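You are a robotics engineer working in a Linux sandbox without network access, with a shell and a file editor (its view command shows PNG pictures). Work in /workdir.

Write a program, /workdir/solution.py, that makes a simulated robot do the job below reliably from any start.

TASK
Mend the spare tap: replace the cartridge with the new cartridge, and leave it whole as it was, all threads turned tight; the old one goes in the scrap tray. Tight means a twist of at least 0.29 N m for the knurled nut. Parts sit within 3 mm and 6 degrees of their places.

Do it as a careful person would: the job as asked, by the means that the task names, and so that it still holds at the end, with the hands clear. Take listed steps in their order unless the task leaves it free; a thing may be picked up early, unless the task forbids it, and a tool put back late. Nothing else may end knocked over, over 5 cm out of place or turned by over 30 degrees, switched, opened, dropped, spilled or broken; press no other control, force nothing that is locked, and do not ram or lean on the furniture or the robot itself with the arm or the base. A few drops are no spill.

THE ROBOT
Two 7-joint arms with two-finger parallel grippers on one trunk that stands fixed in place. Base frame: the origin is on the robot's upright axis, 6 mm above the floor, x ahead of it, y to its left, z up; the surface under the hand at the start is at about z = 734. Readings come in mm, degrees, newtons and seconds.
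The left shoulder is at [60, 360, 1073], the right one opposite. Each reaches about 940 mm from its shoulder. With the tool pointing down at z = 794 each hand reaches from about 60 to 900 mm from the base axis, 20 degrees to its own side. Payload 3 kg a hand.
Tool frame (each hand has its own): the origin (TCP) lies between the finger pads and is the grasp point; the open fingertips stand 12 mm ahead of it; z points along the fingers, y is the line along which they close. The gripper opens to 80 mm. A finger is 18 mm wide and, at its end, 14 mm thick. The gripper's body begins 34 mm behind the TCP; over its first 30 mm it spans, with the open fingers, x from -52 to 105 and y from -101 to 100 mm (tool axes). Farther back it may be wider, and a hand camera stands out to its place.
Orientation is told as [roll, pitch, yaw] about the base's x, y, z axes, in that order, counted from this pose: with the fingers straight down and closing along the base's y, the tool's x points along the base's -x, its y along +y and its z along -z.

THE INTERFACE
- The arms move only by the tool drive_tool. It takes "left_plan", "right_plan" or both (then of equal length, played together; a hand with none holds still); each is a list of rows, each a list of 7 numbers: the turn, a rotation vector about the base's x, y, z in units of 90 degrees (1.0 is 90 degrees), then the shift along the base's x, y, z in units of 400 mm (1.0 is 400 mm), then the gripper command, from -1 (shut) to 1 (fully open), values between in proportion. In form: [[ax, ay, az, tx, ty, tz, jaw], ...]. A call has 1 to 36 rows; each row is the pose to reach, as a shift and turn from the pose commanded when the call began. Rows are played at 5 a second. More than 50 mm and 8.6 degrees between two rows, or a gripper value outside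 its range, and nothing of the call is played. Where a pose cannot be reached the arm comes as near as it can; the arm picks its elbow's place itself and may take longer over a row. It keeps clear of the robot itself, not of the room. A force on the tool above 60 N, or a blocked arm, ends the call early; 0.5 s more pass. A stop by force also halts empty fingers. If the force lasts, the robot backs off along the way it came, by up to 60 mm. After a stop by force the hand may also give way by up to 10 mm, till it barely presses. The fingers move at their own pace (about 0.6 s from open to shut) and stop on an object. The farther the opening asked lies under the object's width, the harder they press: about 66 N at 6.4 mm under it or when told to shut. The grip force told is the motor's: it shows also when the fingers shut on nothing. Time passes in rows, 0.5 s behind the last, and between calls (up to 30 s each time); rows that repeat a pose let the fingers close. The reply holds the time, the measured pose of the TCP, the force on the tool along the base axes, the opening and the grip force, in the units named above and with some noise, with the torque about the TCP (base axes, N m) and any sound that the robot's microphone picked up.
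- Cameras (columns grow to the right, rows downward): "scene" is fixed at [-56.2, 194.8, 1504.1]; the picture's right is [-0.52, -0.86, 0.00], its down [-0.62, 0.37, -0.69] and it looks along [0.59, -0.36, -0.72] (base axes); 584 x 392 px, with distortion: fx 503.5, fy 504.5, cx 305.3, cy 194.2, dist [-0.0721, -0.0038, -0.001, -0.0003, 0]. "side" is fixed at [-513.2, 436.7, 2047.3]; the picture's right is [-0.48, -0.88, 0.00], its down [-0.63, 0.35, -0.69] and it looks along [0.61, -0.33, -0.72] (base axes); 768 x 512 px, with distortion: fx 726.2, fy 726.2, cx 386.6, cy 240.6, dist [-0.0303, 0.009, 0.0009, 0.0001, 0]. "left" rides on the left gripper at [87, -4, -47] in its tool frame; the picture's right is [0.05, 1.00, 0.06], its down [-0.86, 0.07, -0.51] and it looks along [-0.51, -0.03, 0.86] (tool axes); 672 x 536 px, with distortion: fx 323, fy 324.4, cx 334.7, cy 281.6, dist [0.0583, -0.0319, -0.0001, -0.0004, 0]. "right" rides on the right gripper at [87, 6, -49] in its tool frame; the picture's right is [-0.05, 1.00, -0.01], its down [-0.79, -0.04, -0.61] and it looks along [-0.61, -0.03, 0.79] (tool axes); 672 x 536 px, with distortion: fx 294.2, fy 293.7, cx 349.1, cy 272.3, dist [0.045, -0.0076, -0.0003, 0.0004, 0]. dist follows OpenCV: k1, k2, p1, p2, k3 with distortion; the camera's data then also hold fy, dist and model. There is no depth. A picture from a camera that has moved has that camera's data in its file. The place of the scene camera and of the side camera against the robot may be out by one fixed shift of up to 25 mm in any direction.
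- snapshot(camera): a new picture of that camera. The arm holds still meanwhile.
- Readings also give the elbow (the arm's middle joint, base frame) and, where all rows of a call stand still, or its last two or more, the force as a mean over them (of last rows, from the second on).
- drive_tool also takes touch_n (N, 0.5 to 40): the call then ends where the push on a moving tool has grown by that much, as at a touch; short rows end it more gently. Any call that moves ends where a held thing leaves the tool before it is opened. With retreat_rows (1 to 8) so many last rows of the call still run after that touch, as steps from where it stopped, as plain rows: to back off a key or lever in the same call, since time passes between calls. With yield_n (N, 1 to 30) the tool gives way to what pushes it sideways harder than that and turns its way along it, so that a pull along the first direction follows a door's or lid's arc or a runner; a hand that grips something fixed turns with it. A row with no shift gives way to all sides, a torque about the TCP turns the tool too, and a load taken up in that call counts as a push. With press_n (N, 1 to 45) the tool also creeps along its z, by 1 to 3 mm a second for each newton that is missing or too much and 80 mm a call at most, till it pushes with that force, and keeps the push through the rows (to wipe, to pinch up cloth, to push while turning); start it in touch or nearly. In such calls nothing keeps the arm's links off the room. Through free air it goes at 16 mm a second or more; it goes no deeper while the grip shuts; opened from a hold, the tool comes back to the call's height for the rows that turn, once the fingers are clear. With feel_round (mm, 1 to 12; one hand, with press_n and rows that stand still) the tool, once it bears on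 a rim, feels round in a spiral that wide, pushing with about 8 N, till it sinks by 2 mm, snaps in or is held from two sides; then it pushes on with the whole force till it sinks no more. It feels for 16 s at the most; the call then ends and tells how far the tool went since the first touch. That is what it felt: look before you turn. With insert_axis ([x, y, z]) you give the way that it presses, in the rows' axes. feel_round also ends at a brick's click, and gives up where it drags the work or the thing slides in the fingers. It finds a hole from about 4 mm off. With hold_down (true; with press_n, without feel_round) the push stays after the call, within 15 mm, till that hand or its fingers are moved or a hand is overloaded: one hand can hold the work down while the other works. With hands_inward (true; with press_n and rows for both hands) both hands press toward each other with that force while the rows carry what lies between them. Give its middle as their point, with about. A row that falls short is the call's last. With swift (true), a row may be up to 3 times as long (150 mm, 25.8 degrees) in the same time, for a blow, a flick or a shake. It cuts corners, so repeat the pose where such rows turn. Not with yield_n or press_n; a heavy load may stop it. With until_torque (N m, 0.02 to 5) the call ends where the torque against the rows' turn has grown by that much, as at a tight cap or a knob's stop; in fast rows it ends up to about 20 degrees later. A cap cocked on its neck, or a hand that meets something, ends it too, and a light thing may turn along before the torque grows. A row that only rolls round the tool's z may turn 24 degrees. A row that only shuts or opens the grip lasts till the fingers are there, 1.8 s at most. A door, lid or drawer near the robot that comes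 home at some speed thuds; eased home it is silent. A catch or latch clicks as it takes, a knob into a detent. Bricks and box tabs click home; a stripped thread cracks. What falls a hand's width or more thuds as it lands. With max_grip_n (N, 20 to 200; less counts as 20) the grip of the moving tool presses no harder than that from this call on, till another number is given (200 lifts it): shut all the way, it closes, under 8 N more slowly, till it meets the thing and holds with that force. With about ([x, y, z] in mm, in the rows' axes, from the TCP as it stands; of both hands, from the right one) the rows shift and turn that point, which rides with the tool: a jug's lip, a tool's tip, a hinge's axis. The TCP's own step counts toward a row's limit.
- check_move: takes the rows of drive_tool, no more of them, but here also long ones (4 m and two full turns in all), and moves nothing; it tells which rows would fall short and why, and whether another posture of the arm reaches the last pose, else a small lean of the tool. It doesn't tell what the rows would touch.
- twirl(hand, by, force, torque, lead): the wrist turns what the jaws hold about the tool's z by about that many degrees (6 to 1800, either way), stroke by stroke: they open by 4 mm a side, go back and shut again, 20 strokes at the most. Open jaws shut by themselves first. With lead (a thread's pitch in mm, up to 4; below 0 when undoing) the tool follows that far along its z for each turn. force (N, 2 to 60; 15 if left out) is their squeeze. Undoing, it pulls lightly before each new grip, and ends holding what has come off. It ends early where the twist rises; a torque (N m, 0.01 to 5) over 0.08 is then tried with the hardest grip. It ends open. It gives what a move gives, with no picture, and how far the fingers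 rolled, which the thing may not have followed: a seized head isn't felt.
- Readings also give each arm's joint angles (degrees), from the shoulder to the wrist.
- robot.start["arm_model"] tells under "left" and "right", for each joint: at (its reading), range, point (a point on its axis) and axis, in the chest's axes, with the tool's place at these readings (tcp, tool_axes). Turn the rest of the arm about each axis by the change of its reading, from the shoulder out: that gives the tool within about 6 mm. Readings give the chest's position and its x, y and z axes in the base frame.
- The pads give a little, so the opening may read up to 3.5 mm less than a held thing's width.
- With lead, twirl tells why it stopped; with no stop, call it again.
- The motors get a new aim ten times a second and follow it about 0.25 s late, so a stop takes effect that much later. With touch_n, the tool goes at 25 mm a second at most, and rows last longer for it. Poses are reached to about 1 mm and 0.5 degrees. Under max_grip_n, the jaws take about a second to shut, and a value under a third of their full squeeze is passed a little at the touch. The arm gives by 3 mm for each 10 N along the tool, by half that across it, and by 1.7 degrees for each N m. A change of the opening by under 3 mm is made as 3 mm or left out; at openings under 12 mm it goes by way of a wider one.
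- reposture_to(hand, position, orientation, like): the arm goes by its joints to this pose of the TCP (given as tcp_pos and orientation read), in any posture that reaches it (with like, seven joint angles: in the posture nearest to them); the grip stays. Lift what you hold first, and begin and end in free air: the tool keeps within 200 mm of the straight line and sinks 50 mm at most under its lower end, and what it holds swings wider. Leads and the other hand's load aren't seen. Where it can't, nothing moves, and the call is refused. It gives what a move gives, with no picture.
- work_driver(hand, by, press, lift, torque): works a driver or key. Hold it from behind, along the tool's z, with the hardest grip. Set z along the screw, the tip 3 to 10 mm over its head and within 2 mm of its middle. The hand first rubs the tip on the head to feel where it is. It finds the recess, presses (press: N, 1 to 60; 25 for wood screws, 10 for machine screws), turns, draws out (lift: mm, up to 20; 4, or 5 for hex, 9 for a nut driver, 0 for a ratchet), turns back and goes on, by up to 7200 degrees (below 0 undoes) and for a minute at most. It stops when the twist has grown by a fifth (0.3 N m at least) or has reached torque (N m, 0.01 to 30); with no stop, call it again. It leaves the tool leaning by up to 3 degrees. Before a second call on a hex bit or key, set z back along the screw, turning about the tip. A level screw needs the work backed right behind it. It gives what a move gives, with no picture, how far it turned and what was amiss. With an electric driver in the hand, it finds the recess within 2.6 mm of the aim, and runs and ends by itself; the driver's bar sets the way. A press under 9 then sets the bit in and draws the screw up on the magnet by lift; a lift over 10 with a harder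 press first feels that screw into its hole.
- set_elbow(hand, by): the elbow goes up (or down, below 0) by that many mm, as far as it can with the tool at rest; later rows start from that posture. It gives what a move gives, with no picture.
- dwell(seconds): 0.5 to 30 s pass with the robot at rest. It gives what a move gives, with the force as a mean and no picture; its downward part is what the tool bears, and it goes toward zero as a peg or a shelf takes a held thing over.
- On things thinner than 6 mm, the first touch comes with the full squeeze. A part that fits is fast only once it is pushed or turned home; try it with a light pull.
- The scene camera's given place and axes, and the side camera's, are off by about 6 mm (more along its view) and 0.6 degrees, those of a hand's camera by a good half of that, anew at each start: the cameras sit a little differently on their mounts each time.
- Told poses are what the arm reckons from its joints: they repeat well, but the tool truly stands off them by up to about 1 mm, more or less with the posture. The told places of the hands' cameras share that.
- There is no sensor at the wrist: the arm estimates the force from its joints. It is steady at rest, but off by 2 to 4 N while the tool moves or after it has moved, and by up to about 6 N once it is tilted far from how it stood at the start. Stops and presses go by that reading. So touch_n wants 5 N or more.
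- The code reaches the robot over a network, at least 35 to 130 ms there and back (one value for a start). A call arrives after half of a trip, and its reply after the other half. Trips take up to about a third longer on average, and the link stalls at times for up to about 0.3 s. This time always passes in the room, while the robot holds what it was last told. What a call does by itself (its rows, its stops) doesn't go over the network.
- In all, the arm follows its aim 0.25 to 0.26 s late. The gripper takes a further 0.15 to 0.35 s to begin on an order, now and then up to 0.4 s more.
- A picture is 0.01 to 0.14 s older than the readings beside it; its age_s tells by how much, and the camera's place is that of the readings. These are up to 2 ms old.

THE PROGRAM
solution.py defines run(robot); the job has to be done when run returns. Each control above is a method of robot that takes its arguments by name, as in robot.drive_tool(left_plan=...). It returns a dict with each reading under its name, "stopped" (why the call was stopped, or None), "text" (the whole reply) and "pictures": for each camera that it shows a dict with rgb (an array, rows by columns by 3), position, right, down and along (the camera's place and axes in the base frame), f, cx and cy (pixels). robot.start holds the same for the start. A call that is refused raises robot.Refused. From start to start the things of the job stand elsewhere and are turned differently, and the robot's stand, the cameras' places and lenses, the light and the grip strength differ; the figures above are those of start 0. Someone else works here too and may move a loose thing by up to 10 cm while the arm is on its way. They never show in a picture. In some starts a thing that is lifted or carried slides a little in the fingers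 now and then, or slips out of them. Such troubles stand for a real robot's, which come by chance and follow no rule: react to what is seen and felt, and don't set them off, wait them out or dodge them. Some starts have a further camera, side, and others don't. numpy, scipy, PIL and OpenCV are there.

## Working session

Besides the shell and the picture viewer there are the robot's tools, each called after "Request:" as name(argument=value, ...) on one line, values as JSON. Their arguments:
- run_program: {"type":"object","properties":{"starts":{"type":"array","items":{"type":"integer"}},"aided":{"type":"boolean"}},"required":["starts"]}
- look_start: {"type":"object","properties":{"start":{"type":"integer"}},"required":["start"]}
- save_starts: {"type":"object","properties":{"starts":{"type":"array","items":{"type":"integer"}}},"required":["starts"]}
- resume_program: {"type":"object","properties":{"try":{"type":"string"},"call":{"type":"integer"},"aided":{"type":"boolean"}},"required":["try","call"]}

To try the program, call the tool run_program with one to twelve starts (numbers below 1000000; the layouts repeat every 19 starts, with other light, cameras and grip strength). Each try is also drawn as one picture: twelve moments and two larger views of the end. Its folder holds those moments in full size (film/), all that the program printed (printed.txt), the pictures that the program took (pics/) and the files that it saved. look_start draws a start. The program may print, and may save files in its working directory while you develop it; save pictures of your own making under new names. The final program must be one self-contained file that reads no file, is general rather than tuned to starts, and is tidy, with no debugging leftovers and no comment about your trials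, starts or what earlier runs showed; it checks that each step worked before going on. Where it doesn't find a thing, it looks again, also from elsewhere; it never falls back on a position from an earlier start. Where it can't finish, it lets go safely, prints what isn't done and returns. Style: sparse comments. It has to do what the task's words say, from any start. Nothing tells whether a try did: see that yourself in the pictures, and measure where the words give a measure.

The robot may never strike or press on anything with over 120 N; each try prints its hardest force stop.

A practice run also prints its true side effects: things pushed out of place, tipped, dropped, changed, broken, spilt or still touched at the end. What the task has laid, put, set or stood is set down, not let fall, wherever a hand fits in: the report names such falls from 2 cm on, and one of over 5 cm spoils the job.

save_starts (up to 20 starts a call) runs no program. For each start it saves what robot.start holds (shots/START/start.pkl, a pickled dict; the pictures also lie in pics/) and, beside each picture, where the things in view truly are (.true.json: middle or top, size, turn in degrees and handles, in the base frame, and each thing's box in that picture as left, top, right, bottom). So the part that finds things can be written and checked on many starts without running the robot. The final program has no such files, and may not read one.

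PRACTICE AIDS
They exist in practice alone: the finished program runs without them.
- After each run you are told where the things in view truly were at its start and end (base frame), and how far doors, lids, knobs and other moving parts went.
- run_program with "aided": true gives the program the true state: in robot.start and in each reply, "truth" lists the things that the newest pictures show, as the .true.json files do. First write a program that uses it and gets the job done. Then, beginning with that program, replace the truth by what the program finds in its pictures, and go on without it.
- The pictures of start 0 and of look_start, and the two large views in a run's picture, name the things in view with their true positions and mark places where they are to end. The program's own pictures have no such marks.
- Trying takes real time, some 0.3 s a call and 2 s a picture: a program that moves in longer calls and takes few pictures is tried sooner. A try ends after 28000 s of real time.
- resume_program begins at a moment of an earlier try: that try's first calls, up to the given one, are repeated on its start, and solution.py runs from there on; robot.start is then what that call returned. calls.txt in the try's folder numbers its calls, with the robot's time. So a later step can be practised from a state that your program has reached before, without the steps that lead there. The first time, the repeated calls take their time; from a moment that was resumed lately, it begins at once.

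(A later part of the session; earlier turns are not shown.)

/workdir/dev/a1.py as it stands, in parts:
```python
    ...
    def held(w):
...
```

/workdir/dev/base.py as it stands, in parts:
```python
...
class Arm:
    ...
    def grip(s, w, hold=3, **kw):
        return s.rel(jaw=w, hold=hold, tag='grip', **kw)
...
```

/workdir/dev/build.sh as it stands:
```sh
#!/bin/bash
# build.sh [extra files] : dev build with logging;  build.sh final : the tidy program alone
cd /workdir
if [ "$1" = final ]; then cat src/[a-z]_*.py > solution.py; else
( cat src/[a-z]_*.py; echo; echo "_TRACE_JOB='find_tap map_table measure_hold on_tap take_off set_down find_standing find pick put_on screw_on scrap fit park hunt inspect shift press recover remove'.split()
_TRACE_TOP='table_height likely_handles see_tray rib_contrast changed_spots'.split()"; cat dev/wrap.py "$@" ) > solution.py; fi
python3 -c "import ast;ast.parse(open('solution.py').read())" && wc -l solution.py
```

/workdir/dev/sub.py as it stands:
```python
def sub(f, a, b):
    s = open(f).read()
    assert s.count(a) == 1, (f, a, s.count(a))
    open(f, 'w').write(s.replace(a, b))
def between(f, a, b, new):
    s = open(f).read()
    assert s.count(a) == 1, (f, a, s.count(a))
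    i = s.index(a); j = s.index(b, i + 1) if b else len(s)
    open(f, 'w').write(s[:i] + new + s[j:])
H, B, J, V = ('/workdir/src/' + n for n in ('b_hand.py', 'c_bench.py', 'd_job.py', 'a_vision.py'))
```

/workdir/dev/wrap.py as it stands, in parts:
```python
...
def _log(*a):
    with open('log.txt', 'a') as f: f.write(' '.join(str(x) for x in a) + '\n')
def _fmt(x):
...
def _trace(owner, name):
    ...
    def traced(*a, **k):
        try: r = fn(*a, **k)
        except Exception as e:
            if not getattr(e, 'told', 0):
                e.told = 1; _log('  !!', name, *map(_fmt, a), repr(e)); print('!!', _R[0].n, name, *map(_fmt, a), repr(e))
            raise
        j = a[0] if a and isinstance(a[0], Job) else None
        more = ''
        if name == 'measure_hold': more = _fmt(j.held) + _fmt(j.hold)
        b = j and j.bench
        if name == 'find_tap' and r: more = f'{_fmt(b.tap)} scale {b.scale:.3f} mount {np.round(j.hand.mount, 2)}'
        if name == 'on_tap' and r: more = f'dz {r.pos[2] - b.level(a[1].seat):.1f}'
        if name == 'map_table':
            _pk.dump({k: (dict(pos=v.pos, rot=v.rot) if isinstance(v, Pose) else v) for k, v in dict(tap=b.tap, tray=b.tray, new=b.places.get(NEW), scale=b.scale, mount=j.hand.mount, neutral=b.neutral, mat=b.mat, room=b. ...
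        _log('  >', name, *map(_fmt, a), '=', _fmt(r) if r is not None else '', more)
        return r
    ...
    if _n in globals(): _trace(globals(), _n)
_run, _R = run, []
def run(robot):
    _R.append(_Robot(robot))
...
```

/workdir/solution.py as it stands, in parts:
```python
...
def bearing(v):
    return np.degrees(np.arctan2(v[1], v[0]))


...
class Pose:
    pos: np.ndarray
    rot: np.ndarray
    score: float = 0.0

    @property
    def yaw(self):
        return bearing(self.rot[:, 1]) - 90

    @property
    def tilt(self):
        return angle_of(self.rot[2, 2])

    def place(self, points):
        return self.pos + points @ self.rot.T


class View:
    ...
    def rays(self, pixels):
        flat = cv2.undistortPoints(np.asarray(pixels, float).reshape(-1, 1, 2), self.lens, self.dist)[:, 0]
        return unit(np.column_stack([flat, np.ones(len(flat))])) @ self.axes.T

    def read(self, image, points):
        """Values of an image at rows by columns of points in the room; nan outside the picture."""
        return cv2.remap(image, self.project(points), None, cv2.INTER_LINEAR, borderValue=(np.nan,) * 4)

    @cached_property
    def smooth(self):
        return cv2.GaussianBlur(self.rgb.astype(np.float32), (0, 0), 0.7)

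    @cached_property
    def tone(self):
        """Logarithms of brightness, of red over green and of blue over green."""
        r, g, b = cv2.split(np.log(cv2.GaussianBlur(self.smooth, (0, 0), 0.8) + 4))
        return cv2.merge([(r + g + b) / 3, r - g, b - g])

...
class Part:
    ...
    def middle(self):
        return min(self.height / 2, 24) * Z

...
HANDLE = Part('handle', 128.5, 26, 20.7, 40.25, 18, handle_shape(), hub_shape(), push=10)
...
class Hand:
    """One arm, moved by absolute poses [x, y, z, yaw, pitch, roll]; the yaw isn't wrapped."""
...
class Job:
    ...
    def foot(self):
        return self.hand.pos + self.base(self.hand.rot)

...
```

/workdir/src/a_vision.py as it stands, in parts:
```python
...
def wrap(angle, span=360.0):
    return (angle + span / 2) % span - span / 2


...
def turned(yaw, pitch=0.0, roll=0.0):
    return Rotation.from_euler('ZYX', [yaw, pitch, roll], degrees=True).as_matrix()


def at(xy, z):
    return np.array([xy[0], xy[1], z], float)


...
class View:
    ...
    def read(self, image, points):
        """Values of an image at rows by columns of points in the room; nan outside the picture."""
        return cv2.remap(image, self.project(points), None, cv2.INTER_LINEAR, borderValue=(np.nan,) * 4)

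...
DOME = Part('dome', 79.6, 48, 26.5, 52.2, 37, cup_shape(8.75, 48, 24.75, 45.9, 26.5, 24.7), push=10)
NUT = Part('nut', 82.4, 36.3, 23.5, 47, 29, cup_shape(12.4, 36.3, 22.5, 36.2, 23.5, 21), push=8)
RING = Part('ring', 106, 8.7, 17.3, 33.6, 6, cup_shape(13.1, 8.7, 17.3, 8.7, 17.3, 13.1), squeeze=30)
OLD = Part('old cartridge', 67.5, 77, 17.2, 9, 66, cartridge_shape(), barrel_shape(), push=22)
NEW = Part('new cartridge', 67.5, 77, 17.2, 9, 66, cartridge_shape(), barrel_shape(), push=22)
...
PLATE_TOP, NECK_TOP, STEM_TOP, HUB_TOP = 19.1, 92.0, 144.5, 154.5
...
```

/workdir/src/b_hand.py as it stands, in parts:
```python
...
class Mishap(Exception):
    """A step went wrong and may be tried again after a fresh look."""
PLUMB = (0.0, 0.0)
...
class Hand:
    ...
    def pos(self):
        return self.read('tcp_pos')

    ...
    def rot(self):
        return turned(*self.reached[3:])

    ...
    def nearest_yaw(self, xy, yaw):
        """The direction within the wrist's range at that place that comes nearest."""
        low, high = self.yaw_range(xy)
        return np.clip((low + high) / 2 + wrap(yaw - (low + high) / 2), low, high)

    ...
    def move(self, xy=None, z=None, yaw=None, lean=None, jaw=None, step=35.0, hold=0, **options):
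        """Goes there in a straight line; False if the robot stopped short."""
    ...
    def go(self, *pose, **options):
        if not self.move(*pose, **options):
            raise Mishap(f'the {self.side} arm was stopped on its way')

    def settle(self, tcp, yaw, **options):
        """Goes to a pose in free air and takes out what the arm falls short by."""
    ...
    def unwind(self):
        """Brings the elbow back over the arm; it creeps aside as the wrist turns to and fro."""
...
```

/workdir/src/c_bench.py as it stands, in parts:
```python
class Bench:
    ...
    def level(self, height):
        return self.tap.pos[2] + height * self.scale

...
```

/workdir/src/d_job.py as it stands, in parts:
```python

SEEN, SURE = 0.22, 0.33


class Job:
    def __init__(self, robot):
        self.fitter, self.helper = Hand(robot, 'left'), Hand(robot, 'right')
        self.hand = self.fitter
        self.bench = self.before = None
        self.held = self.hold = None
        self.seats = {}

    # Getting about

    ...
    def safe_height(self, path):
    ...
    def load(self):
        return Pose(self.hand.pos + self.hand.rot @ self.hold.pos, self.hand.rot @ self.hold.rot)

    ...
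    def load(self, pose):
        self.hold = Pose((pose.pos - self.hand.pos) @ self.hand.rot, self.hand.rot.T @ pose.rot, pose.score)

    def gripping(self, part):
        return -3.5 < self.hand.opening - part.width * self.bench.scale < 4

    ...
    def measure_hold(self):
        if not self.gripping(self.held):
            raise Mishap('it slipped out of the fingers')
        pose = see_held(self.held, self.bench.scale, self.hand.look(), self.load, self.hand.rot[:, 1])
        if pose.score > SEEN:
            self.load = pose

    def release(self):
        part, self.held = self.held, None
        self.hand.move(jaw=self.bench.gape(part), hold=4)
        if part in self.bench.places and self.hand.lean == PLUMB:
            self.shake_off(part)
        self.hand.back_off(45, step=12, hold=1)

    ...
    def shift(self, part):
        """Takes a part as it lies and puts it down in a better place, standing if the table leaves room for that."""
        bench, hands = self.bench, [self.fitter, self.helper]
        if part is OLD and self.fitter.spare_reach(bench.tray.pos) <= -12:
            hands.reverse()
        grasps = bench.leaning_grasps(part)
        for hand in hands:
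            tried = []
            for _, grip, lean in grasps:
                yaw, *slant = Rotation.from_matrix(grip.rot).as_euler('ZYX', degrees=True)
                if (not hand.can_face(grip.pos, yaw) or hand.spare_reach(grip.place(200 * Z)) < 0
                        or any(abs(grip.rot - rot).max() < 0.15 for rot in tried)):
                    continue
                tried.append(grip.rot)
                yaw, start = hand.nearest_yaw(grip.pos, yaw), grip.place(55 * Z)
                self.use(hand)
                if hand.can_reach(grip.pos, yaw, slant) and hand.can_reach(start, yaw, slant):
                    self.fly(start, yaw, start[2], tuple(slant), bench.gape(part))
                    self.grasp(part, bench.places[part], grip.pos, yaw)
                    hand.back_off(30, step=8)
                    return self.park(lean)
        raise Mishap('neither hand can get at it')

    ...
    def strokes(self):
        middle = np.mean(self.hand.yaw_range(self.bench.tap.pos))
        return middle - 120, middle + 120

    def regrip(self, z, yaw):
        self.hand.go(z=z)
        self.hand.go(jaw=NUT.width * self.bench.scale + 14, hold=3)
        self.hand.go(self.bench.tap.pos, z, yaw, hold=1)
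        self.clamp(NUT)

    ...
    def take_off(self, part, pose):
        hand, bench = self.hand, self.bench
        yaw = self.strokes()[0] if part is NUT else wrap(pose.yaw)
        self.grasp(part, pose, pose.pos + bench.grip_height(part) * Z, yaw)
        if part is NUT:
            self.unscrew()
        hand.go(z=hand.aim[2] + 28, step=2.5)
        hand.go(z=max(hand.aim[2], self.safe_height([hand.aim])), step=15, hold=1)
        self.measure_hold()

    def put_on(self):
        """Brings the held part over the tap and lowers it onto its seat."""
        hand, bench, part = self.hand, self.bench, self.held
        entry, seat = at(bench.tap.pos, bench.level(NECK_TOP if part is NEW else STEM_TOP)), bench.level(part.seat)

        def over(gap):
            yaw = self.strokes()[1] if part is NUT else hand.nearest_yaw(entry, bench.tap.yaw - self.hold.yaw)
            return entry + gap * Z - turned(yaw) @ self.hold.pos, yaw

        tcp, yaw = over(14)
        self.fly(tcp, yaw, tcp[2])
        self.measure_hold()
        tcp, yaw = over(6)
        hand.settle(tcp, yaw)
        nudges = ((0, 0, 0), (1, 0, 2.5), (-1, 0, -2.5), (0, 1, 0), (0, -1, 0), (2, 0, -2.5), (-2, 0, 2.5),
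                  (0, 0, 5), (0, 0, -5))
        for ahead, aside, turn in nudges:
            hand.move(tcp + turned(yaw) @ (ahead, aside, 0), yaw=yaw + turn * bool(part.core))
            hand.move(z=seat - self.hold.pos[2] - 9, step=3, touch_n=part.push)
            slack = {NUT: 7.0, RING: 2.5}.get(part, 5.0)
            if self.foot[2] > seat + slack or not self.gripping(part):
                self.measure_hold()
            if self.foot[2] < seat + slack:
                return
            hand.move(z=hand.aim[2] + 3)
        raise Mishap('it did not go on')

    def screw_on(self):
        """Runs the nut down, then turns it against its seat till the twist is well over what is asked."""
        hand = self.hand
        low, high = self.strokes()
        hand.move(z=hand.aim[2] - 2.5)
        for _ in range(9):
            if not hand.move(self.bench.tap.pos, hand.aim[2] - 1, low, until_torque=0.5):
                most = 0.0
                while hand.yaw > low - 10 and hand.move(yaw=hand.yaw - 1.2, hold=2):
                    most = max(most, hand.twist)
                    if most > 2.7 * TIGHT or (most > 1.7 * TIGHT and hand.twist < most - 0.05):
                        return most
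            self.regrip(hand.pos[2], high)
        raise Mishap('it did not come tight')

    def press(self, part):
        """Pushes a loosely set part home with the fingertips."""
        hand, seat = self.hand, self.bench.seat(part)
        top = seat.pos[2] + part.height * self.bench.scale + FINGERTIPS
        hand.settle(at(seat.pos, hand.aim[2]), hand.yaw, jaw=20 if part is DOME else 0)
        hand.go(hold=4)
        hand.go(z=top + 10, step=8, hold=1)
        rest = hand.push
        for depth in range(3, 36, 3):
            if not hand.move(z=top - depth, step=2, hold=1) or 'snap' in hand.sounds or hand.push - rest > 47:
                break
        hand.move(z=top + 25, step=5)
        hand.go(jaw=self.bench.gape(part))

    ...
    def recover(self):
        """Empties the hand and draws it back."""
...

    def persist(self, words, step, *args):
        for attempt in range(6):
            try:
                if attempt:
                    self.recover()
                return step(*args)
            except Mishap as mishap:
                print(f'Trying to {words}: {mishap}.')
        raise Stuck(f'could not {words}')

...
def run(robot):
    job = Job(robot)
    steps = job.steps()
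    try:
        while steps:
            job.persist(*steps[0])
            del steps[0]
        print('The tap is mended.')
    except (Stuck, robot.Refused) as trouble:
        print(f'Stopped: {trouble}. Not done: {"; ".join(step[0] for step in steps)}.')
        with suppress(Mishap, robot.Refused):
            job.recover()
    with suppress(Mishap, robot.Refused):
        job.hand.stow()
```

```bash
cd /workdir && python3 - <<'EOF'
exec(open('/workdir/dev/sub.py').read())
sub(V, '''def at(xy, z):''', '''def angles(rot):
    yaw, *lean = Rotation.from_matrix(rot).as_euler('ZYX', degrees=True)
    return yaw, tuple(lean)


def at(xy, z):''')
sub(J, '''                yaw, *slant = Rotation.from_matrix(grip.rot).as_euler('ZYX', degrees=True)
''', '''                yaw, slant = angles(grip.rot)
''')
sub(J, "tuple(slant)", "slant")
sub(J, '''        self.seats = {}
''', '''        self.seats = {}
        self.offsets = [0.0]  # how far ahead of the tap's axis the camera saw the parts that were lifted off it
''')
sub(J, '''        hand.go(z=max(hand.aim[2], self.safe_height([hand.aim])), step=15, hold=1)
        self.measure_hold()
''', '''        hand.go(z=max(hand.aim[2], self.safe_height([hand.aim])), step=15, hold=1)
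        expected = self.hold.pos
        self.measure_hold()
        if self.hold.tilt < 1.5:
            self.offsets.append(np.clip(self.hold.pos[0] - expected[0], -2, 2))
''')
between(J, '    def put_on(self):', '    def screw_on(self):', '''    def over_tap(self, gap):
        """The TCP, yaw and lean that hold the part upright over its seat."""
        bench, hold = self.bench, self.hold
        entry = at(bench.tap.pos, bench.level(NECK_TOP if self.held is NEW else STEM_TOP) + gap)
        yaw, lean = angles(bench.tap.rot @ hold.rot.T)
        yaw = self.strokes()[1] if self.held is NUT else self.hand.nearest_yaw(entry, yaw)
        lean = lean if hold.tilt > 1.5 else PLUMB
        return entry - turned(yaw, *lean) @ (hold.pos - np.mean(self.offsets) * X), yaw, lean

    def put_on(self):
        """Brings the held part over the tap and lowers it onto its seat."""
        hand, part = self.hand, self.held
        seat, slack = self.bench.level(part.seat), {NUT: 7.0, RING: 2.5}.get(part, 5.0)
        tcp, yaw, lean = self.over_tap(14)
        self.fly(tcp, yaw, tcp[2], lean)
        self.measure_hold()
        tcp, yaw, lean = self.over_tap(6)
        hand.settle(tcp, yaw, lean=lean)
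        for ahead, aside, turn in NUDGES:
            tcp, yaw, lean = self.over_tap(0)
            hand.move(tcp + turned(yaw) @ (ahead, aside, 0), None, yaw + turn * bool(part.core), lean)
            hand.move(z=seat - self.hold.pos[2] - 9, step=3, touch_n=part.push)
            if self.load.pos[2] > seat + slack or not self.gripping(part):
                self.measure_hold()
            if self.load.pos[2] < seat + slack:
                return
            hand.move(z=hand.aim[2] + 3)
        raise Mishap('it did not go on')

''')
sub(J, '''SEEN, SURE = 0.22, 0.33
''', '''SEEN, SURE = 0.22, 0.33
NUDGES = ((0, 0, 0), (-1.1, 0, -2.5), (1.1, 0, 2.5), (0, 1, 0), (0, -1, 0), (-2.2, 0, 0), (2.2, 0, 0),
          (-1, -1, 2.5), (1, 1, -2.5), (-1, 1, 0), (1, -1, 0), (0, 0, 5), (0, 0, -5))
''')
sub(J, "        self.hand.go(self.bench.tap.pos, z, yaw, hold=1)\n", "        self.hand.go(self.bench.tap.pos, z, yaw, PLUMB, hold=1)\n")
sub(J, '''        hand.move(z=hand.aim[2] - 2.5)
''', '''        if hand.lean != PLUMB:
            self.regrip(hand.aim[2], high)
        hand.move(z=hand.aim[2] - 2.5)
''')
sub(J, "hand.settle(at(seat.pos, hand.aim[2]), hand.yaw, jaw=20 if part is DOME else 0)", "hand.settle(at(seat.pos, hand.aim[2]), hand.yaw, lean=PLUMB, jaw=20 if part is DOME else 0)")
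sub(J, '''    def persist(self, words''', '''    def give_up(self):
        with suppress(Mishap):
            self.recover()
        if self.held:
            self.hand.move(z=self.bench.level(0), step=5, touch_n=8)
            self.release()

    def persist(self, words''')
sub(J, '''            job.recover()
''', '''            job.give_up()
''')
EOF
cat > dev/drops.py <<'EOF'

# ---- dev only: lets parts fall in mid-carry, to practise the recovery
def _install_drops(parts, rate):
    rng = np.random.default_rng(int(sum(_R[0].start['left_tcp_pos']) * 10 + _R[0].start['pictures']['left']['f'] * 10) + _SEED)
    todo = {p: rng.choice(['park', 'put_on']) for p in parts if rng.random() < rate}
    if OLD in todo: todo[OLD] = 'park'
    if NEW in todo: todo[NEW] = 'put_on'
    fly = Job.fly
    def _fly(self, xy, yaw, z=None, lean=PLUMB, jaw=None):
        caller = _sys._getframe(1).f_code.co_name
        if self.held and todo.get(self.held) == caller and lean == PLUMB:
            del todo[self.held]
            h = self.hand
            goal = np.r_[at(xy, h.aim[2]), yaw, lean]
            top = self.safe_height(np.linspace(h.aim, goal, 12))
            u, w = rng.random(), rng.random()
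            if w < 0.35 and caller == 'put_on':
                h.go(z=h.aim[2] + u * (top - h.aim[2]), step=25); rest = dict(z=h.aim[2] + 30)
            elif w < 0.35:
                h.go(xy, top, yaw, step=22); h.go(z=top + u * (z + 30 - top), step=22); rest = dict(z=h.aim[2] - 10)
            else:
                u = 0.3 + 0.6 * u if caller == 'park' else 0.6 * u
                h.go(z=top, step=25)
                a, b = (h.aim + k * (goal - h.aim) for k in (u * 0.9, u * 0.9 + 0.25))
                h.go(a[:2], top, a[3], step=22); rest = dict(xy=b[:2], yaw=b[3])
            _log('  ** DROP', self.held.name, caller, _fmt(self.foot - self.bench.tap.pos))
            h.move(lean=(rng.normal(0, _TIP), rng.normal(0, _TIP / 2)))
            h.move(jaw=h.opening + 14, step=8, hold=1, **rest)
            h.move(jaw=0, lean=PLUMB, hold=6)
            raise Mishap('DROP')
        return fly(self, xy, yaw, z, lean, jaw)
    Job.fly = _fly
_plain = _run
def _run(robot):
    _install_drops(_PARTS, _RATE)
    _plain(robot)
EOF
sed -i "s/^( cat src.*/( cat src\/[a-z]_*.py; echo; echo \"_TRACE_JOB='find_tap map_table measure_hold on_tap take_off set_down find pick put_on screw_on scrap fit park inspect shift press recover remove'.split()/; s/_TRACE_TOP='table_height likely_handles/_TRACE_TOP='see_standing see_part table_height likely_handles/" dev/build.sh
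python3 - <<'EOF'
exec(open('/workdir/dev/sub.py').read())
sub('/workdir/dev/wrap.py', "; print('!!', _R[0].n, name, *map(_fmt, a), repr(e))", "")
sub('/workdir/dev/wrap.py', "_run, _R = run, []\n", '''_print = print
def print(*a):
    _log('  PRINT', *a)
    if not str(a[0]).startswith(('Trying', 'The nut')): _print(*[str(x)[:600].split('Not done')[0] for x in a])
_run, _R = run, []
''')
EOF
grep -n "gain = \|standing <" src/c_bench.py
```

```text
136:            gain = np.where(standing < 20, 300 - 4 * standing, np.where(lying < 20, -3 * lying, -np.inf))
```

```bash
cd /workdir && python3 - <<'EOF'
exec(open('/workdir/dev/sub.py').read())
sub(B, "np.where(standing < 20, 300", "np.where(standing < part.safe_tilt, 300")
sub(V, '''    @cached_property
    def bulk(self):''', '''    @property
    def safe_tilt(self):
        """A tilt from which it surely falls back onto its foot."""
        return 0.6 * bearing((self.middle[2], self.radius))

    @cached_property
    def bulk(self):''')
EOF
echo "_PARTS, _RATE, _SEED, _TIP = (HANDLE, DOME, NUT, RING, OLD, NEW), 0.6, 0, 4" > /tmp/cfg.py; dev/build.sh /tmp/cfg.py dev/drops.py && python3 -c "exec(open('solution.py').read())"
```

```text
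1522 solution.py
```

Request:
run_program(starts=[23,26,27,28,29,30,31,32], aided=true)

```text
start 23: the program ran to its end; ended at 1580 s after 776 calls; force stops 0; side effects: mx handle on the floor; picture: runs/023_start23/film.png
truly, at the start (base frame, mm): new cartridge middle [545.0, 134.0, 776.0], turned 140.0 degrees; cover dome middle [484.0, 20.0, 839.0], turned -93.0 degrees; mixer handle middle [452.0, 22.0, 879.0], turned -93.0 degrees; scrap top [502.0, -143.0, 743.0], turned -86.0 degrees; scrap tray middle [502.0, -143.0, 751.0], turned -86.0 degrees; palm brush middle [475.0, -293.0, 776.0], turned -131.0 degrees; pink soap bottle middle [624.0, -304.0, 788.0], turned -88.0 degrees; cream gift box right lid wing middle [605.0, 420.0, 740.0], turned to 0.0 degrees (shut 90.0, open 0.0); cream gift box right back ear middle [523.0, 448.0, 740.0], turned to 0.0 degrees (shut 90.0, open 0.0)
truly, at the end (base frame, mm): new cartridge middle [482.0, 20.0, 841.0], turned -90.0 degrees; knurled nut middle [484.0, 20.0, 836.0], turned -117.0 degrees; cover dome middle [484.0, 20.0, 839.0], turned -92.0 degrees; mixer handle middle [268.0, -64.0, 15.0], turned -27.0 degrees; cartridge middle [500.0, -141.0, 780.0], turned -89.0 degrees; scrap top [502.0, -143.0, 743.0], turned -86.0 degrees; drip grid middle [417.0, -519.0, 749.0], turned -88.0 degrees
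truly, parts that move: cream gift box right lid wing turns from 90 (shut) to 0 (open) degrees: 0 at the start, 0 to 0 on the way, 0 at the end; cream gift box right back ear turns from 90 (shut) to 0 (open) degrees: 0 at the start, 0 to 0 on the way, 0 at the end; cream gift box right inner wall turns from 90 (shut) to 0 (open) degrees: 0 at the start, 0 to 0 on the way, 0 at the end; cream gift box right wall top turns from 90 (shut) to 0 (open) degrees: 0 at the start, 0 to 0 on the way, 0 at the end; cream gift box right outer wall turns from 90 (shut) to 0 (open) degrees: -0 at the start, -0 to -0 on the way, -0 at the end; cream gift box right front ear turns from 90 (shut) to 0 (open) degrees: -0 at the start, -0 to -0 on the way, -0 at the end; cream gift box lid turns from 90 (shut) to 0 (open) degrees: -0 at the start, -0 to -0 on the way, -0 at the end; cream gift box back wall turns from 90 (shut) to 0 (open) degrees: -0 at the start, -0 to -0 on the way, -0 at the end
Stopped: could not fit the handle. 
calls 776 t 1580.3 cpu 345

start 26: the program ran to its end; ended at 1537 s after 798 calls; force stops 0; side effects: none; picture: runs/023_start26/film.png
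truly, at the start (base frame, mm): new cartridge middle [577.0, 125.0, 782.0], turned -85.0 degrees; cover dome middle [443.0, 110.0, 847.0], turned -85.0 degrees; mixer handle middle [410.0, 107.0, 889.0], turned -85.0 degrees; scrap top [471.0, -24.0, 748.0], turned -92.0 degrees; pink soap bottle middle [630.0, -187.0, 793.0], turned -107.0 degrees; green soap bottle middle [587.0, -291.0, 793.0], turned -85.0 degrees; pink pump head middle [517.0, -243.0, 754.0], turned -69.0 degrees; scrap tray middle [471.0, -24.0, 756.0], turned -92.0 degrees; palm brush middle [426.0, -234.0, 778.0], turned -42.0 degrees; spare tap leaflet middle [718.0, 229.0, 876.0], turned -80.0 degrees; cream gift box right back ear middle [512.0, 492.0, 745.0], turned to 0.0 degrees (shut 90.0, open 0.0); cream gift box right lid wing middle [595.0, 518.0, 745.0], turned to 0.0 degrees (shut 90.0, open 0.0); cream gift box right inner wall middle [442.0, 407.0, 745.0], turned to 0.0 degrees (shut 90.0, open 0.0); cream gift box right wall top middle [436.0, 438.0, 745.0], turned to 0.0 degrees (shut 90.0, open 0.0); cream gift box right outer wall middle [431.0, 470.0, 745.0], turned to -0.0 degrees (shut 90.0, open 0.0); soap set leaflet middle [861.0, -429.0, 876.0], turned -85.0 degrees
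truly, at the end (base frame, mm): new cartridge middle [441.0, 110.0, 850.0], turned -85.0 degrees; knurled nut middle [443.0, 110.0, 844.0], turned -76.0 degrees; cover dome middle [496.0, 197.0, 771.0], turned 79.0 degrees; mixer handle middle [512.0, 253.0, 760.0], turned 32.0 degrees; cartridge middle [470.0, -23.0, 786.0], turned -84.0 degrees; scrap top [471.0, -24.0, 748.0], turned -92.0 degrees; cream gift box front wall middle [333.0, 590.0, 745.0], turned to -0.0 degrees (shut 90.0, open 0.0); cream gift box right front ear middle [350.0, 477.0, 745.0], turned to -0.0 degrees (shut 90.0, open 0.0); cream gift box middle [417.0, 602.0, 745.0], turned -82.0 degrees; cream gift box right outer wall middle [434.0, 481.0, 745.0], turned to 0.0 degrees (shut 90.0, open 0.0); drip grid middle [464.0, -526.0, 754.0], turned -97.0 degrees; cream gift box right wall top middle [438.0, 449.0, 745.0], turned to 0.0 degrees (shut 90.0, open 0.0); cream gift box left front ear middle [318.0, 704.0, 745.0], turned to -0.0 degrees (shut 90.0, open 0.0); cream gift box right inner wall middle [443.0, 417.0, 745.0], turned to 0.0 degrees (shut 90.0, open 0.0); cream gift box back wall middle [502.0, 614.0, 745.0], turned to 0.0 degrees (shut 90.0, open 0.0); cream gift box right back ear middle [516.0, 500.0, 745.0], turned to 0.0 degrees (shut 90.0, open 0.0)
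truly, parts that move: cream gift box right back ear turns from 90 (shut) to 0 (open) degrees: 0 at the start, 0 to 0 on the way, 0 at the end; cream gift box right lid wing turns from 90 (shut) to 0 (open) degrees: 0 at the start, 0 to 0 on the way, 0 at the end; cream gift box right inner wall turns from 90 (shut) to 0 (open) degrees: 0 at the start, 0 to 0 on the way, 0 at the end; cream gift box right wall top turns from 90 (shut) to 0 (open) degrees: 0 at the start, 0 to 0 on the way, 0 at the end; cream gift box right outer wall turns from 90 (shut) to 0 (open) degrees: -0 at the start, -0 to -0 on the way, 0 at the end; cream gift box right front ear turns from 90 (shut) to 0 (open) degrees: -0 at the start, -0 to -0 on the way, -0 at the end; cream gift box front wall turns from 90 (shut) to 0 (open) degrees: 0 at the start, 0 to 0 on the way, -0 at the end; cream gift box back wall turns from 90 (shut) to 0 (open) degrees: -0 at the start, -0 to -0 on the way, 0 at the end
Stopped: could not fit the dome. 
calls 798 t 1536.6 cpu 281

start 27: the program ran to its end; ended at 1579 s after 862 calls; force stops 0; side effects: mx cartridge on the floor; picture: runs/023_start27/film.png
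truly, at the start (base frame, mm): new cartridge middle [533.0, 194.0, 787.0], turned -62.0 degrees; cover dome middle [579.0, 63.0, 857.0], turned -93.0 degrees; mixer handle middle [543.0, 64.0, 901.0], turned -93.0 degrees; scrap top [600.0, -63.0, 750.0], turned -104.0 degrees; cream gift box right front ear middle [595.0, 372.0, 747.0], turned to -0.0 degrees (shut 90.0, open 0.0); cream gift box front wall middle [510.0, 450.0, 747.0], turned to 0.0 degrees (shut 90.0, open 0.0); scrap tray middle [600.0, -63.0, 758.0], turned -104.0 degrees; pink soap bottle middle [733.0, -253.0, 795.0], turned -136.0 degrees; spare tap leaflet middle [806.0, 47.0, 879.0], turned -88.0 degrees; cream gift box right outer wall middle [658.0, 428.0, 747.0], turned to -0.0 degrees (shut 90.0, open 0.0); cream gift box right wall top middle [681.0, 406.0, 747.0], turned to 0.0 degrees (shut 90.0, open 0.0); palm brush middle [490.0, -293.0, 782.0], turned -87.0 degrees; cream gift box right inner wall middle [705.0, 384.0, 747.0], turned to 0.0 degrees (shut 90.0, open 0.0); pink pump head middle [604.0, -296.0, 757.0], turned -53.0 degrees; green soap bottle middle [664.0, -343.0, 795.0], turned -112.0 degrees; cream gift box middle [568.0, 512.0, 747.0], turned -43.0 degrees
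truly, at the end (base frame, mm): new cartridge middle [421.0, 213.0, 24.0], turned -132.0 degrees; thrust ring middle [585.0, 246.0, 751.0], turned 179.0 degrees; cover dome middle [677.0, 14.0, 772.0], turned -80.0 degrees; mixer handle middle [464.0, -56.0, 764.0], turned -109.0 degrees; cartridge middle [596.0, -68.0, 791.0], turned -95.0 degrees; scrap top [599.0, -69.0, 750.0], turned -102.0 degrees; drip grid middle [514.0, -480.0, 758.0], turned -89.0 degrees
truly, parts that move: cream gift box right front ear turns from 90 (shut) to 0 (open) degrees: -0 at the start, -0 to -0 on the way, -0 at the end; cream gift box front wall turns from 90 (shut) to 0 (open) degrees: 0 at the start, 0 to 0 on the way, 0 at the end; cream gift box right outer wall turns from 90 (shut) to 0 (open) degrees: -0 at the start, -0 to -0 on the way, -0 at the end; cream gift box right wall top turns from 90 (shut) to 0 (open) degrees: 0 at the start, 0 to 0 on the way, 0 at the end; cream gift box right inner wall turns from 90 (shut) to 0 (open) degrees: 0 at the start, 0 to 0 on the way, 0 at the end; cream gift box left front ear turns from 90 (shut) to 0 (open) degrees: -0 at the start, -0 to -0 on the way, -0 at the end; cream gift box right back ear turns from 90 (shut) to 0 (open) degrees: 0 at the start, 0 to 0 on the way, 0 at the end; cream gift box left outer wall turns from 90 (shut) to 0 (open) degrees: -0 at the start, -0 to -0 on the way, -0 at the end
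Stopped: could not fit the new cartridge. 
calls 862 t 1579.1 cpu 327

start 28: the program ran to its end; ended at 1278 s after 694 calls; force stops 0; side effects: mx worn was dropped, not set down; picture: runs/023_start28/film.png
truly, at the start (base frame, mm): new cartridge middle [617.0, 56.0, 778.0], turned -154.0 degrees; cover dome middle [551.0, 84.0, 847.0], turned -89.0 degrees; mixer handle middle [516.0, 83.0, 891.0], turned -89.0 degrees; scrap top [564.0, -76.0, 741.0], turned -86.0 degrees; pink soap bottle middle [748.0, -229.0, 786.0], turned -111.0 degrees; green soap bottle middle [673.0, -324.0, 786.0], turned -97.0 degrees; pink pump head middle [592.0, -268.0, 748.0], turned -98.0 degrees; cream gift box right front ear middle [517.0, 412.0, 738.0], turned to -0.0 degrees (shut 90.0, open 0.0); palm brush middle [488.0, -234.0, 770.0], turned -68.0 degrees; cream gift box right inner wall middle [625.0, 435.0, 738.0], turned to 0.0 degrees (shut 90.0, open 0.0); cream gift box right wall top middle [600.0, 454.0, 738.0], turned to 0.0 degrees (shut 90.0, open 0.0); scrap tray middle [564.0, -76.0, 749.0], turned -86.0 degrees; cream gift box right outer wall middle [574.0, 474.0, 738.0], turned to -0.0 degrees (shut 90.0, open 0.0); spare tap leaflet middle [825.0, 157.0, 870.0], turned -75.0 degrees; cream gift box front wall middle [425.0, 482.0, 738.0], turned to 0.0 degrees (shut 90.0, open 0.0); cream gift box right back ear middle [619.0, 545.0, 738.0], turned to 0.0 degrees (shut 90.0, open 0.0)
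truly, at the end (base frame, mm): new cartridge middle [617.0, 56.0, 778.0], turned -154.0 degrees; thrust ring middle [467.0, -54.0, 742.0], turned -94.0 degrees; knurled nut middle [459.0, 331.0, 756.0], turned 16.0 degrees; cover dome middle [619.0, 385.0, 762.0], turned -71.0 degrees; mixer handle middle [596.0, 458.0, 757.0], turned -55.0 degrees; cartridge middle [597.0, -104.0, 764.0], turned -56.0 degrees; scrap top [570.0, -76.0, 741.0], turned -86.0 degrees; cream gift box left front ear middle [340.0, 554.0, 738.0], turned to 0.1 degrees (shut 90.0, open 0.0); cream gift box left outer wall middle [377.0, 630.0, 738.0], turned to 0.0 degrees (shut 90.0, open 0.0); cream gift box left wall top middle [349.0, 647.0, 738.0], turned to 0.0 degrees (shut 90.0, open 0.0); cream gift box front wall middle [438.0, 494.0, 738.0], turned to -0.0 degrees (shut 90.0, open 0.0); cream gift box left inner wall middle [322.0, 663.0, 738.0], turned to 0.0 degrees (shut 90.0, open 0.0); cream gift box middle [482.0, 567.0, 738.0], turned -31.0 degrees; drip grid middle [512.0, -521.0, 749.0], turned -71.0 degrees
truly, parts that move: cream gift box right front ear turns from 90 (shut) to 0 (open) degrees: -0 at the start, -0 to -0 on the way, 0 at the end; cream gift box right inner wall turns from 90 (shut) to 0 (open) degrees: 0 at the start, 0 to 0 on the way, 0 at the end; cream gift box right wall top turns from 90 (shut) to 0 (open) degrees: 0 at the start, 0 to 0 on the way, -0 at the end; cream gift box right outer wall turns from 90 (shut) to 0 (open) degrees: -0 at the start, -0 to -0 on the way, -0 at the end; cream gift box front wall turns from 90 (shut) to 0 (open) degrees: 0 at the start, 0 to 0 on the way, -0 at the end; cream gift box right back ear turns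 from 90 (shut) to 0 (open) degrees: 0 at the start, 0 to 0 on the way, -0 at the end; cream gift box back wall turns from 90 (shut) to 0 (open) degrees: -0 at the start, -0 to -0 on the way, -0 at the end; cream gift box right lid wing turns from 90 (shut) to 0 (open) degrees: 0 at the start, 0 to 0 on the way, 0 at the end
Stopped: could not put the old cartridge in the scrap tray. 
calls 694 t 1278.0 cpu 207

start 29: the program ran to its end; ended at 1229 s after 614 calls; force stops 0; side effects: mx worn was dropped, not set down; picture: runs/023_start29/film.png
truly, at the start (base frame, mm): new cartridge middle [618.0, 300.0, 769.0], turned -148.0 degrees; cover dome middle [546.0, 83.0, 833.0], turned -91.0 degrees; mixer handle middle [514.0, 84.0, 873.0], turned -91.0 degrees; scrap top [562.0, -46.0, 736.0], turned -91.0 degrees; palm brush middle [477.0, -266.0, 767.0], turned -121.0 degrees; pink soap bottle middle [659.0, -227.0, 781.0], turned -76.0 degrees; scrap tray middle [562.0, -46.0, 743.0], turned -91.0 degrees; green soap bottle middle [655.0, -316.0, 781.0], turned -91.0 degrees; pink pump head middle [559.0, -368.0, 742.0], turned -48.0 degrees; cream gift box right lid wing middle [595.0, 450.0, 733.0], turned to 0.0 degrees (shut 90.0, open 0.0); cream gift box right back ear middle [510.0, 468.0, 733.0], turned to 0.0 degrees (shut 90.0, open 0.0); cream gift box right inner wall middle [406.0, 429.0, 733.0], turned to 0.0 degrees (shut 90.0, open 0.0); cream gift box right wall top middle [417.0, 459.0, 733.0], turned to 0.0 degrees (shut 90.0, open 0.0); cream gift box right outer wall middle [428.0, 490.0, 733.0], turned to -0.0 degrees (shut 90.0, open 0.0)
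truly, at the end (base frame, mm): new cartridge middle [618.0, 300.0, 769.0], turned -148.0 degrees; thrust ring middle [445.0, 168.0, 736.0], turned -152.0 degrees; knurled nut middle [633.0, 160.0, 749.0], turned 47.0 degrees; cover dome middle [654.0, 88.0, 755.0], turned -123.0 degrees; mixer handle middle [527.0, 217.0, 748.0], turned -166.0 degrees; cartridge middle [531.0, -72.0, 757.0], turned -28.0 degrees; scrap top [562.0, -49.0, 736.0], turned -91.0 degrees; cream gift box right front ear middle [351.0, 525.0, 733.0], turned to -0.0 degrees (shut 90.0, open 0.0); cream gift box right outer wall middle [428.0, 490.0, 733.0], turned to -0.0 degrees (shut 90.0, open 0.0); cream gift box front wall middle [389.0, 634.0, 733.0], turned to 0.0 degrees (shut 90.0, open 0.0); cream gift box right wall top middle [417.0, 459.0, 733.0], turned to 0.0 degrees (shut 90.0, open 0.0); cream gift box right inner wall middle [406.0, 429.0, 733.0], turned to 0.0 degrees (shut 90.0, open 0.0); drip grid middle [482.0, -507.0, 742.0], turned -72.0 degrees; cream gift box middle [469.0, 605.0, 733.0], turned -110.0 degrees
truly, parts that move: cream gift box right lid wing turns from 90 (shut) to 0 (open) degrees: 0 at the start, 0 to 0 on the way, 0 at the end; cream gift box right back ear turns from 90 (shut) to 0 (open) degrees: 0 at the start, 0 to 0 on the way, 0 at the end; cream gift box right inner wall turns from 90 (shut) to 0 (open) degrees: 0 at the start, 0 to 0 on the way, 0 at the end; cream gift box right wall top turns from 90 (shut) to 0 (open) degrees: 0 at the start, 0 to 0 on the way, 0 at the end; cream gift box right outer wall turns from 90 (shut) to 0 (open) degrees: -0 at the start, -0 to -0 on the way, -0 at the end; cream gift box right front ear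 turns from 90 (shut) to 0 (open) degrees: -0 at the start, -0 to -0 on the way, -0 at the end; cream gift box lid turns from 90 (shut) to 0 (open) degrees: -0 at the start, -0 to -0 on the way, -0 at the end; cream gift box tuck flap turns from 90 (shut) to 0 (open) degrees: -0 at the start, -0 to -0 on the way, -0 at the end
Stopped: could not put the old cartridge in the scrap tray. 
calls 614 t 1228.6 cpu 246

start 30: the program ran to its end; ended at 817 s after 432 calls; force stops 0; side effects: none; picture: runs/023_start30/film.png
truly, at the start (base frame, mm): new cartridge middle [436.0, 76.0, 768.0], turned -134.0 degrees; cover dome middle [499.0, -34.0, 831.0], turned -86.0 degrees; mixer handle middle [467.0, -37.0, 871.0], turned -86.0 degrees; scrap top [605.0, 136.0, 735.0], turned -166.0 degrees; scrap tray middle [605.0, 136.0, 743.0], turned -166.0 degrees; cream gift box tuck flap middle [622.0, 318.0, 732.0], turned to -0.0 degrees (shut 90.0, open 0.0); cream gift box right lid wing middle [493.0, 306.0, 732.0], turned to 0.0 degrees (shut 90.0, open 0.0); cream gift box lid middle [568.0, 377.0, 732.0], turned to -0.0 degrees (shut 90.0, open 0.0); spare tap leaflet middle [816.0, -2.0, 864.0], turned -82.0 degrees; palm brush middle [497.0, -382.0, 768.0], turned -64.0 degrees; cream gift box left lid wing middle [644.0, 446.0, 732.0], turned to 0.0 degrees (shut 90.0, open 0.0); pink soap bottle middle [644.0, -373.0, 780.0], turned -116.0 degrees; cream gift box right back ear middle [426.0, 361.0, 732.0], turned to 0.0 degrees (shut 90.0, open 0.0); cream gift box back wall middle [511.0, 438.0, 732.0], turned to -0.0 degrees (shut 90.0, open 0.0)
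truly, at the end (base frame, mm): new cartridge middle [436.0, 76.0, 768.0], turned -134.0 degrees; knurled nut middle [731.0, 535.0, 753.0], turned -126.0 degrees; cover dome middle [513.0, -148.0, 754.0], turned 152.0 degrees; mixer handle middle [633.0, -9.0, 747.0], turned 108.0 degrees; scrap top [605.0, 136.0, 735.0], turned -166.0 degrees; cream gift box right front ear middle [312.0, 485.0, 732.0], turned to 0.0 degrees (shut 90.0, open 0.0); cream gift box front wall middle [395.0, 564.0, 732.0], turned to 0.0 degrees (shut 90.0, open 0.0); cream gift box right outer wall middle [363.0, 418.0, 732.0], turned to 0.0 degrees (shut 90.0, open 0.0); cream gift box middle [453.0, 501.0, 732.0], turned -137.0 degrees; cream gift box right wall top middle [339.0, 396.0, 732.0], turned to -0.0 degrees (shut 90.0, open 0.0)
truly, parts that move: cream gift box tuck flap turns from 90 (shut) to 0 (open) degrees: -0 at the start, -0 to -0 on the way, 0 at the end; cream gift box right lid wing turns from 90 (shut) to 0 (open) degrees: 0 at the start, 0 to 0 on the way, 0 at the end; cream gift box lid turns from 90 (shut) to 0 (open) degrees: -0 at the start, -0 to -0 on the way, -0 at the end; cream gift box left lid wing turns from 90 (shut) to 0 (open) degrees: 0 at the start, 0 to 0 on the way, -0 at the end; cream gift box right back ear turns from 90 (shut) to 0 (open) degrees: 0 at the start, 0 to 0 on the way, 0 at the end; cream gift box back wall turns from 90 (shut) to 0 (open) degrees: -0 at the start, -0 to -0 on the way, 0 at the end; cream gift box right inner wall turns from 90 (shut) to 0 (open) degrees: 0 at the start, 0 to 0 on the way, -0 at the end; cream gift box right wall top turns from 90 (shut) to 0 (open) degrees: 0 at the start, 0 to 0 on the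 way, -0 at the end
Stopped: could not take off the nut. 
calls 432 t 816.8 cpu 115

start 31: the program ran to its end; ended at 850 s after 468 calls; force stops 0; side effects: mx worn was dropped, not set down; picture: runs/023_start31/film.png
truly, at the start (base frame, mm): new cartridge middle [557.0, -199.0, 771.0], turned 114.0 degrees; cover dome middle [468.0, -54.0, 832.0], turned -94.0 degrees; mixer handle middle [437.0, -52.0, 871.0], turned -94.0 degrees; scrap top [368.0, 64.0, 738.0], turned -145.0 degrees; pink soap bottle middle [536.0, -374.0, 783.0], turned -115.0 degrees; green soap bottle middle [607.0, -450.0, 783.0], turned -83.0 degrees; spare tap leaflet middle [747.0, -56.0, 867.0], turned -94.0 degrees; cream gift box right inner wall middle [591.0, 291.0, 736.0], turned to 0.0 degrees (shut 90.0, open 0.0); pink pump head middle [465.0, -494.0, 745.0], turned -119.0 degrees; palm brush middle [361.0, -357.0, 769.0], turned -77.0 degrees; cream gift box right wall top middle [570.0, 315.0, 736.0], turned to 0.0 degrees (shut 90.0, open 0.0); cream gift box right front ear middle [480.0, 291.0, 736.0], turned to -0.0 degrees (shut 90.0, open 0.0); cream gift box right outer wall middle [549.0, 340.0, 736.0], turned to -0.0 degrees (shut 90.0, open 0.0); scrap tray middle [368.0, 64.0, 747.0], turned -145.0 degrees
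truly, at the end (base frame, mm): new cartridge middle [632.0, -204.0, 752.0], turned -69.0 degrees; thrust ring middle [465.0, -184.0, 739.0], turned -139.0 degrees; knurled nut middle [658.0, -59.0, 756.0], turned -93.0 degrees; cover dome middle [573.0, -49.0, 757.0], turned -124.0 degrees; mixer handle middle [508.0, 77.0, 750.0], turned 148.0 degrees; cartridge middle [359.0, 25.0, 761.0], turned -133.0 degrees; scrap top [368.0, 63.0, 738.0], turned -145.0 degrees; cream gift box left inner wall middle [348.0, 574.0, 736.0], turned to 0.0 degrees (shut 90.0, open 0.0); cream gift box left wall top middle [368.0, 550.0, 736.0], turned to 0.0 degrees (shut 90.0, open 0.0); cream gift box left outer wall middle [389.0, 526.0, 736.0], turned to -0.0 degrees (shut 90.0, open 0.0); drip grid middle [363.0, -635.0, 746.0], turned -78.0 degrees; palm brush middle [361.0, -357.0, 769.0], turned -77.0 degrees; pink pump head middle [465.0, -494.0, 745.0], turned -119.0 degrees; cream gift box left back ear middle [458.0, 575.0, 736.0], turned to 0.0 degrees (shut 90.0, open 0.0); cream gift box middle [469.0, 433.0, 736.0], turned -49.0 degrees
truly, parts that move: cream gift box right inner wall turns from 90 (shut) to 0 (open) degrees: 0 at the start, 0 to 0 on the way, 0 at the end; cream gift box right wall top turns from 90 (shut) to 0 (open) degrees: 0 at the start, 0 to 0 on the way, 0 at the end; cream gift box right front ear turns from 90 (shut) to 0 (open) degrees: -0 at the start, -0 to -0 on the way, -0 at the end; cream gift box right outer wall turns from 90 (shut) to 0 (open) degrees: -0 at the start, -0 to -0 on the way, -0 at the end; cream gift box front wall turns from 90 (shut) to 0 (open) degrees: 0 at the start, 0 to 0 on the way, 0 at the end; cream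 gift box right back ear turns from 90 (shut) to 0 (open) degrees: 0 at the start, 0 to 0 on the way, 0 at the end; cream gift box left front ear turns from 90 (shut) to 0 (open) degrees: -0 at the start, -0 to -0 on the way, -0 at the end; cream gift box back wall turns from 90 (shut) to 0 (open) degrees: -0 at the start, -0 to -0 on the way, -0 at the end
Stopped: could not fit the new cartridge. 
calls 468 t 850.0 cpu 144

start 32: the program ran to its end; ended at 434 s after 277 calls; force stops 0; side effects: none; picture: runs/023_start32/film.png
truly, at the start (base frame, mm): new cartridge middle [478.0, 142.0, 770.0], turned 151.0 degrees; cover dome middle [461.0, 54.0, 831.0], turned -85.0 degrees; mixer handle middle [430.0, 51.0, 870.0], turned -85.0 degrees; scrap top [484.0, -85.0, 738.0], turned -97.0 degrees; palm brush middle [465.0, -287.0, 767.0], turned -64.0 degrees; pink soap bottle middle [691.0, -238.0, 783.0], turned -70.0 degrees; pink pump head middle [523.0, -314.0, 745.0], turned -53.0 degrees; scrap tray middle [484.0, -85.0, 746.0], turned -97.0 degrees; spare tap leaflet middle [679.0, 142.0, 867.0], turned -83.0 degrees; green soap bottle middle [667.0, -340.0, 783.0], turned -44.0 degrees; cream gift box right inner wall middle [388.0, 422.0, 735.0], turned to 0.0 degrees (shut 90.0, open 0.0); cream gift box right wall top middle [387.0, 454.0, 735.0], turned to 0.0 degrees (shut 90.0, open 0.0); cream gift box right back ear middle [470.0, 496.0, 735.0], turned to 0.0 degrees (shut 90.0, open 0.0); cream gift box right outer wall middle [386.0, 486.0, 735.0], turned to -0.0 degrees (shut 90.0, open 0.0); drip grid middle [498.0, -479.0, 746.0], turned -83.0 degrees; cream gift box right lid wing middle [556.0, 509.0,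 735.0], turned to 0.0 degrees (shut 90.0, open 0.0)
truly, at the end (base frame, mm): new cartridge middle [460.0, 53.0, 833.0], turned -84.0 degrees; thrust ring middle [411.0, -47.0, 738.0], turned -51.0 degrees; knurled nut middle [449.0, 203.0, 751.0], turned -121.0 degrees; cover dome middle [558.0, -3.0, 756.0], turned -88.0 degrees; mixer handle middle [378.0, 174.0, 750.0], turned -145.0 degrees; cartridge middle [483.0, -84.0, 774.0], turned -87.0 degrees; scrap top [485.0, -85.0, 738.0], turned -97.0 degrees; cream gift box right front ear middle [302.0, 492.0, 735.0], turned to -0.0 degrees (shut 90.0, open 0.0); cream gift box front wall middle [298.0, 607.0, 735.0], turned to 0.0 degrees (shut 90.0, open 0.0); cream gift box right outer wall middle [386.0, 486.0, 735.0], turned to -0.0 degrees (shut 90.0, open 0.0); cream gift box middle [384.0, 609.0, 735.0], turned -89.0 degrees; cream gift box right wall top middle [387.0, 454.0, 735.0], turned to 0.0 degrees (shut 90.0, open 0.0); cream gift box right inner wall middle [388.0, 422.0, 735.0], turned to 0.0 degrees (shut 90.0, open 0.0); cream gift box right back ear middle [470.0, 496.0, 735.0], turned to 0.0 degrees (shut 90.0, open 0.0); cream gift box back wall middle [469.0, 611.0, 735.0], turned to -0.0 degrees (shut 90.0, open 0.0); drip grid middle [498.0, -479.0, 746.0], turned -83.0 degrees
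truly, parts that move: cream gift box right inner wall turns from 90 (shut) to 0 (open) degrees: 0 at the start, 0 to 0 on the way, 0 at the end; cream gift box right wall top turns from 90 (shut) to 0 (open) degrees: 0 at the start, 0 to 0 on the way, 0 at the end; cream gift box right back ear turns from 90 (shut) to 0 (open) degrees: 0 at the start, 0 to 0 on the way, 0 at the end; cream gift box right outer wall turns from 90 (shut) to 0 (open) degrees: -0 at the start, -0 to -0 on the way, -0 at the end; cream gift box right lid wing turns from 90 (shut) to 0 (open) degrees: 0 at the start, 0 to 0 on the way, 0 at the end; cream gift box right front ear turns from 90 (shut) to 0 (open) degrees: -0 at the start, -0 to -0 on the way, -0 at the end; cream gift box back wall turns from 90 (shut) to 0 (open) degrees: -0 at the start, -0 to -0 on the way, -0 at the end; cream gift box lid turns from 90 (shut) to 0 (open) degrees: -0 at the start, -0 to -0 on the way, -0 at the end
Stopped: could not fit the ring. 
calls 277 t 433.5 cpu 39
```

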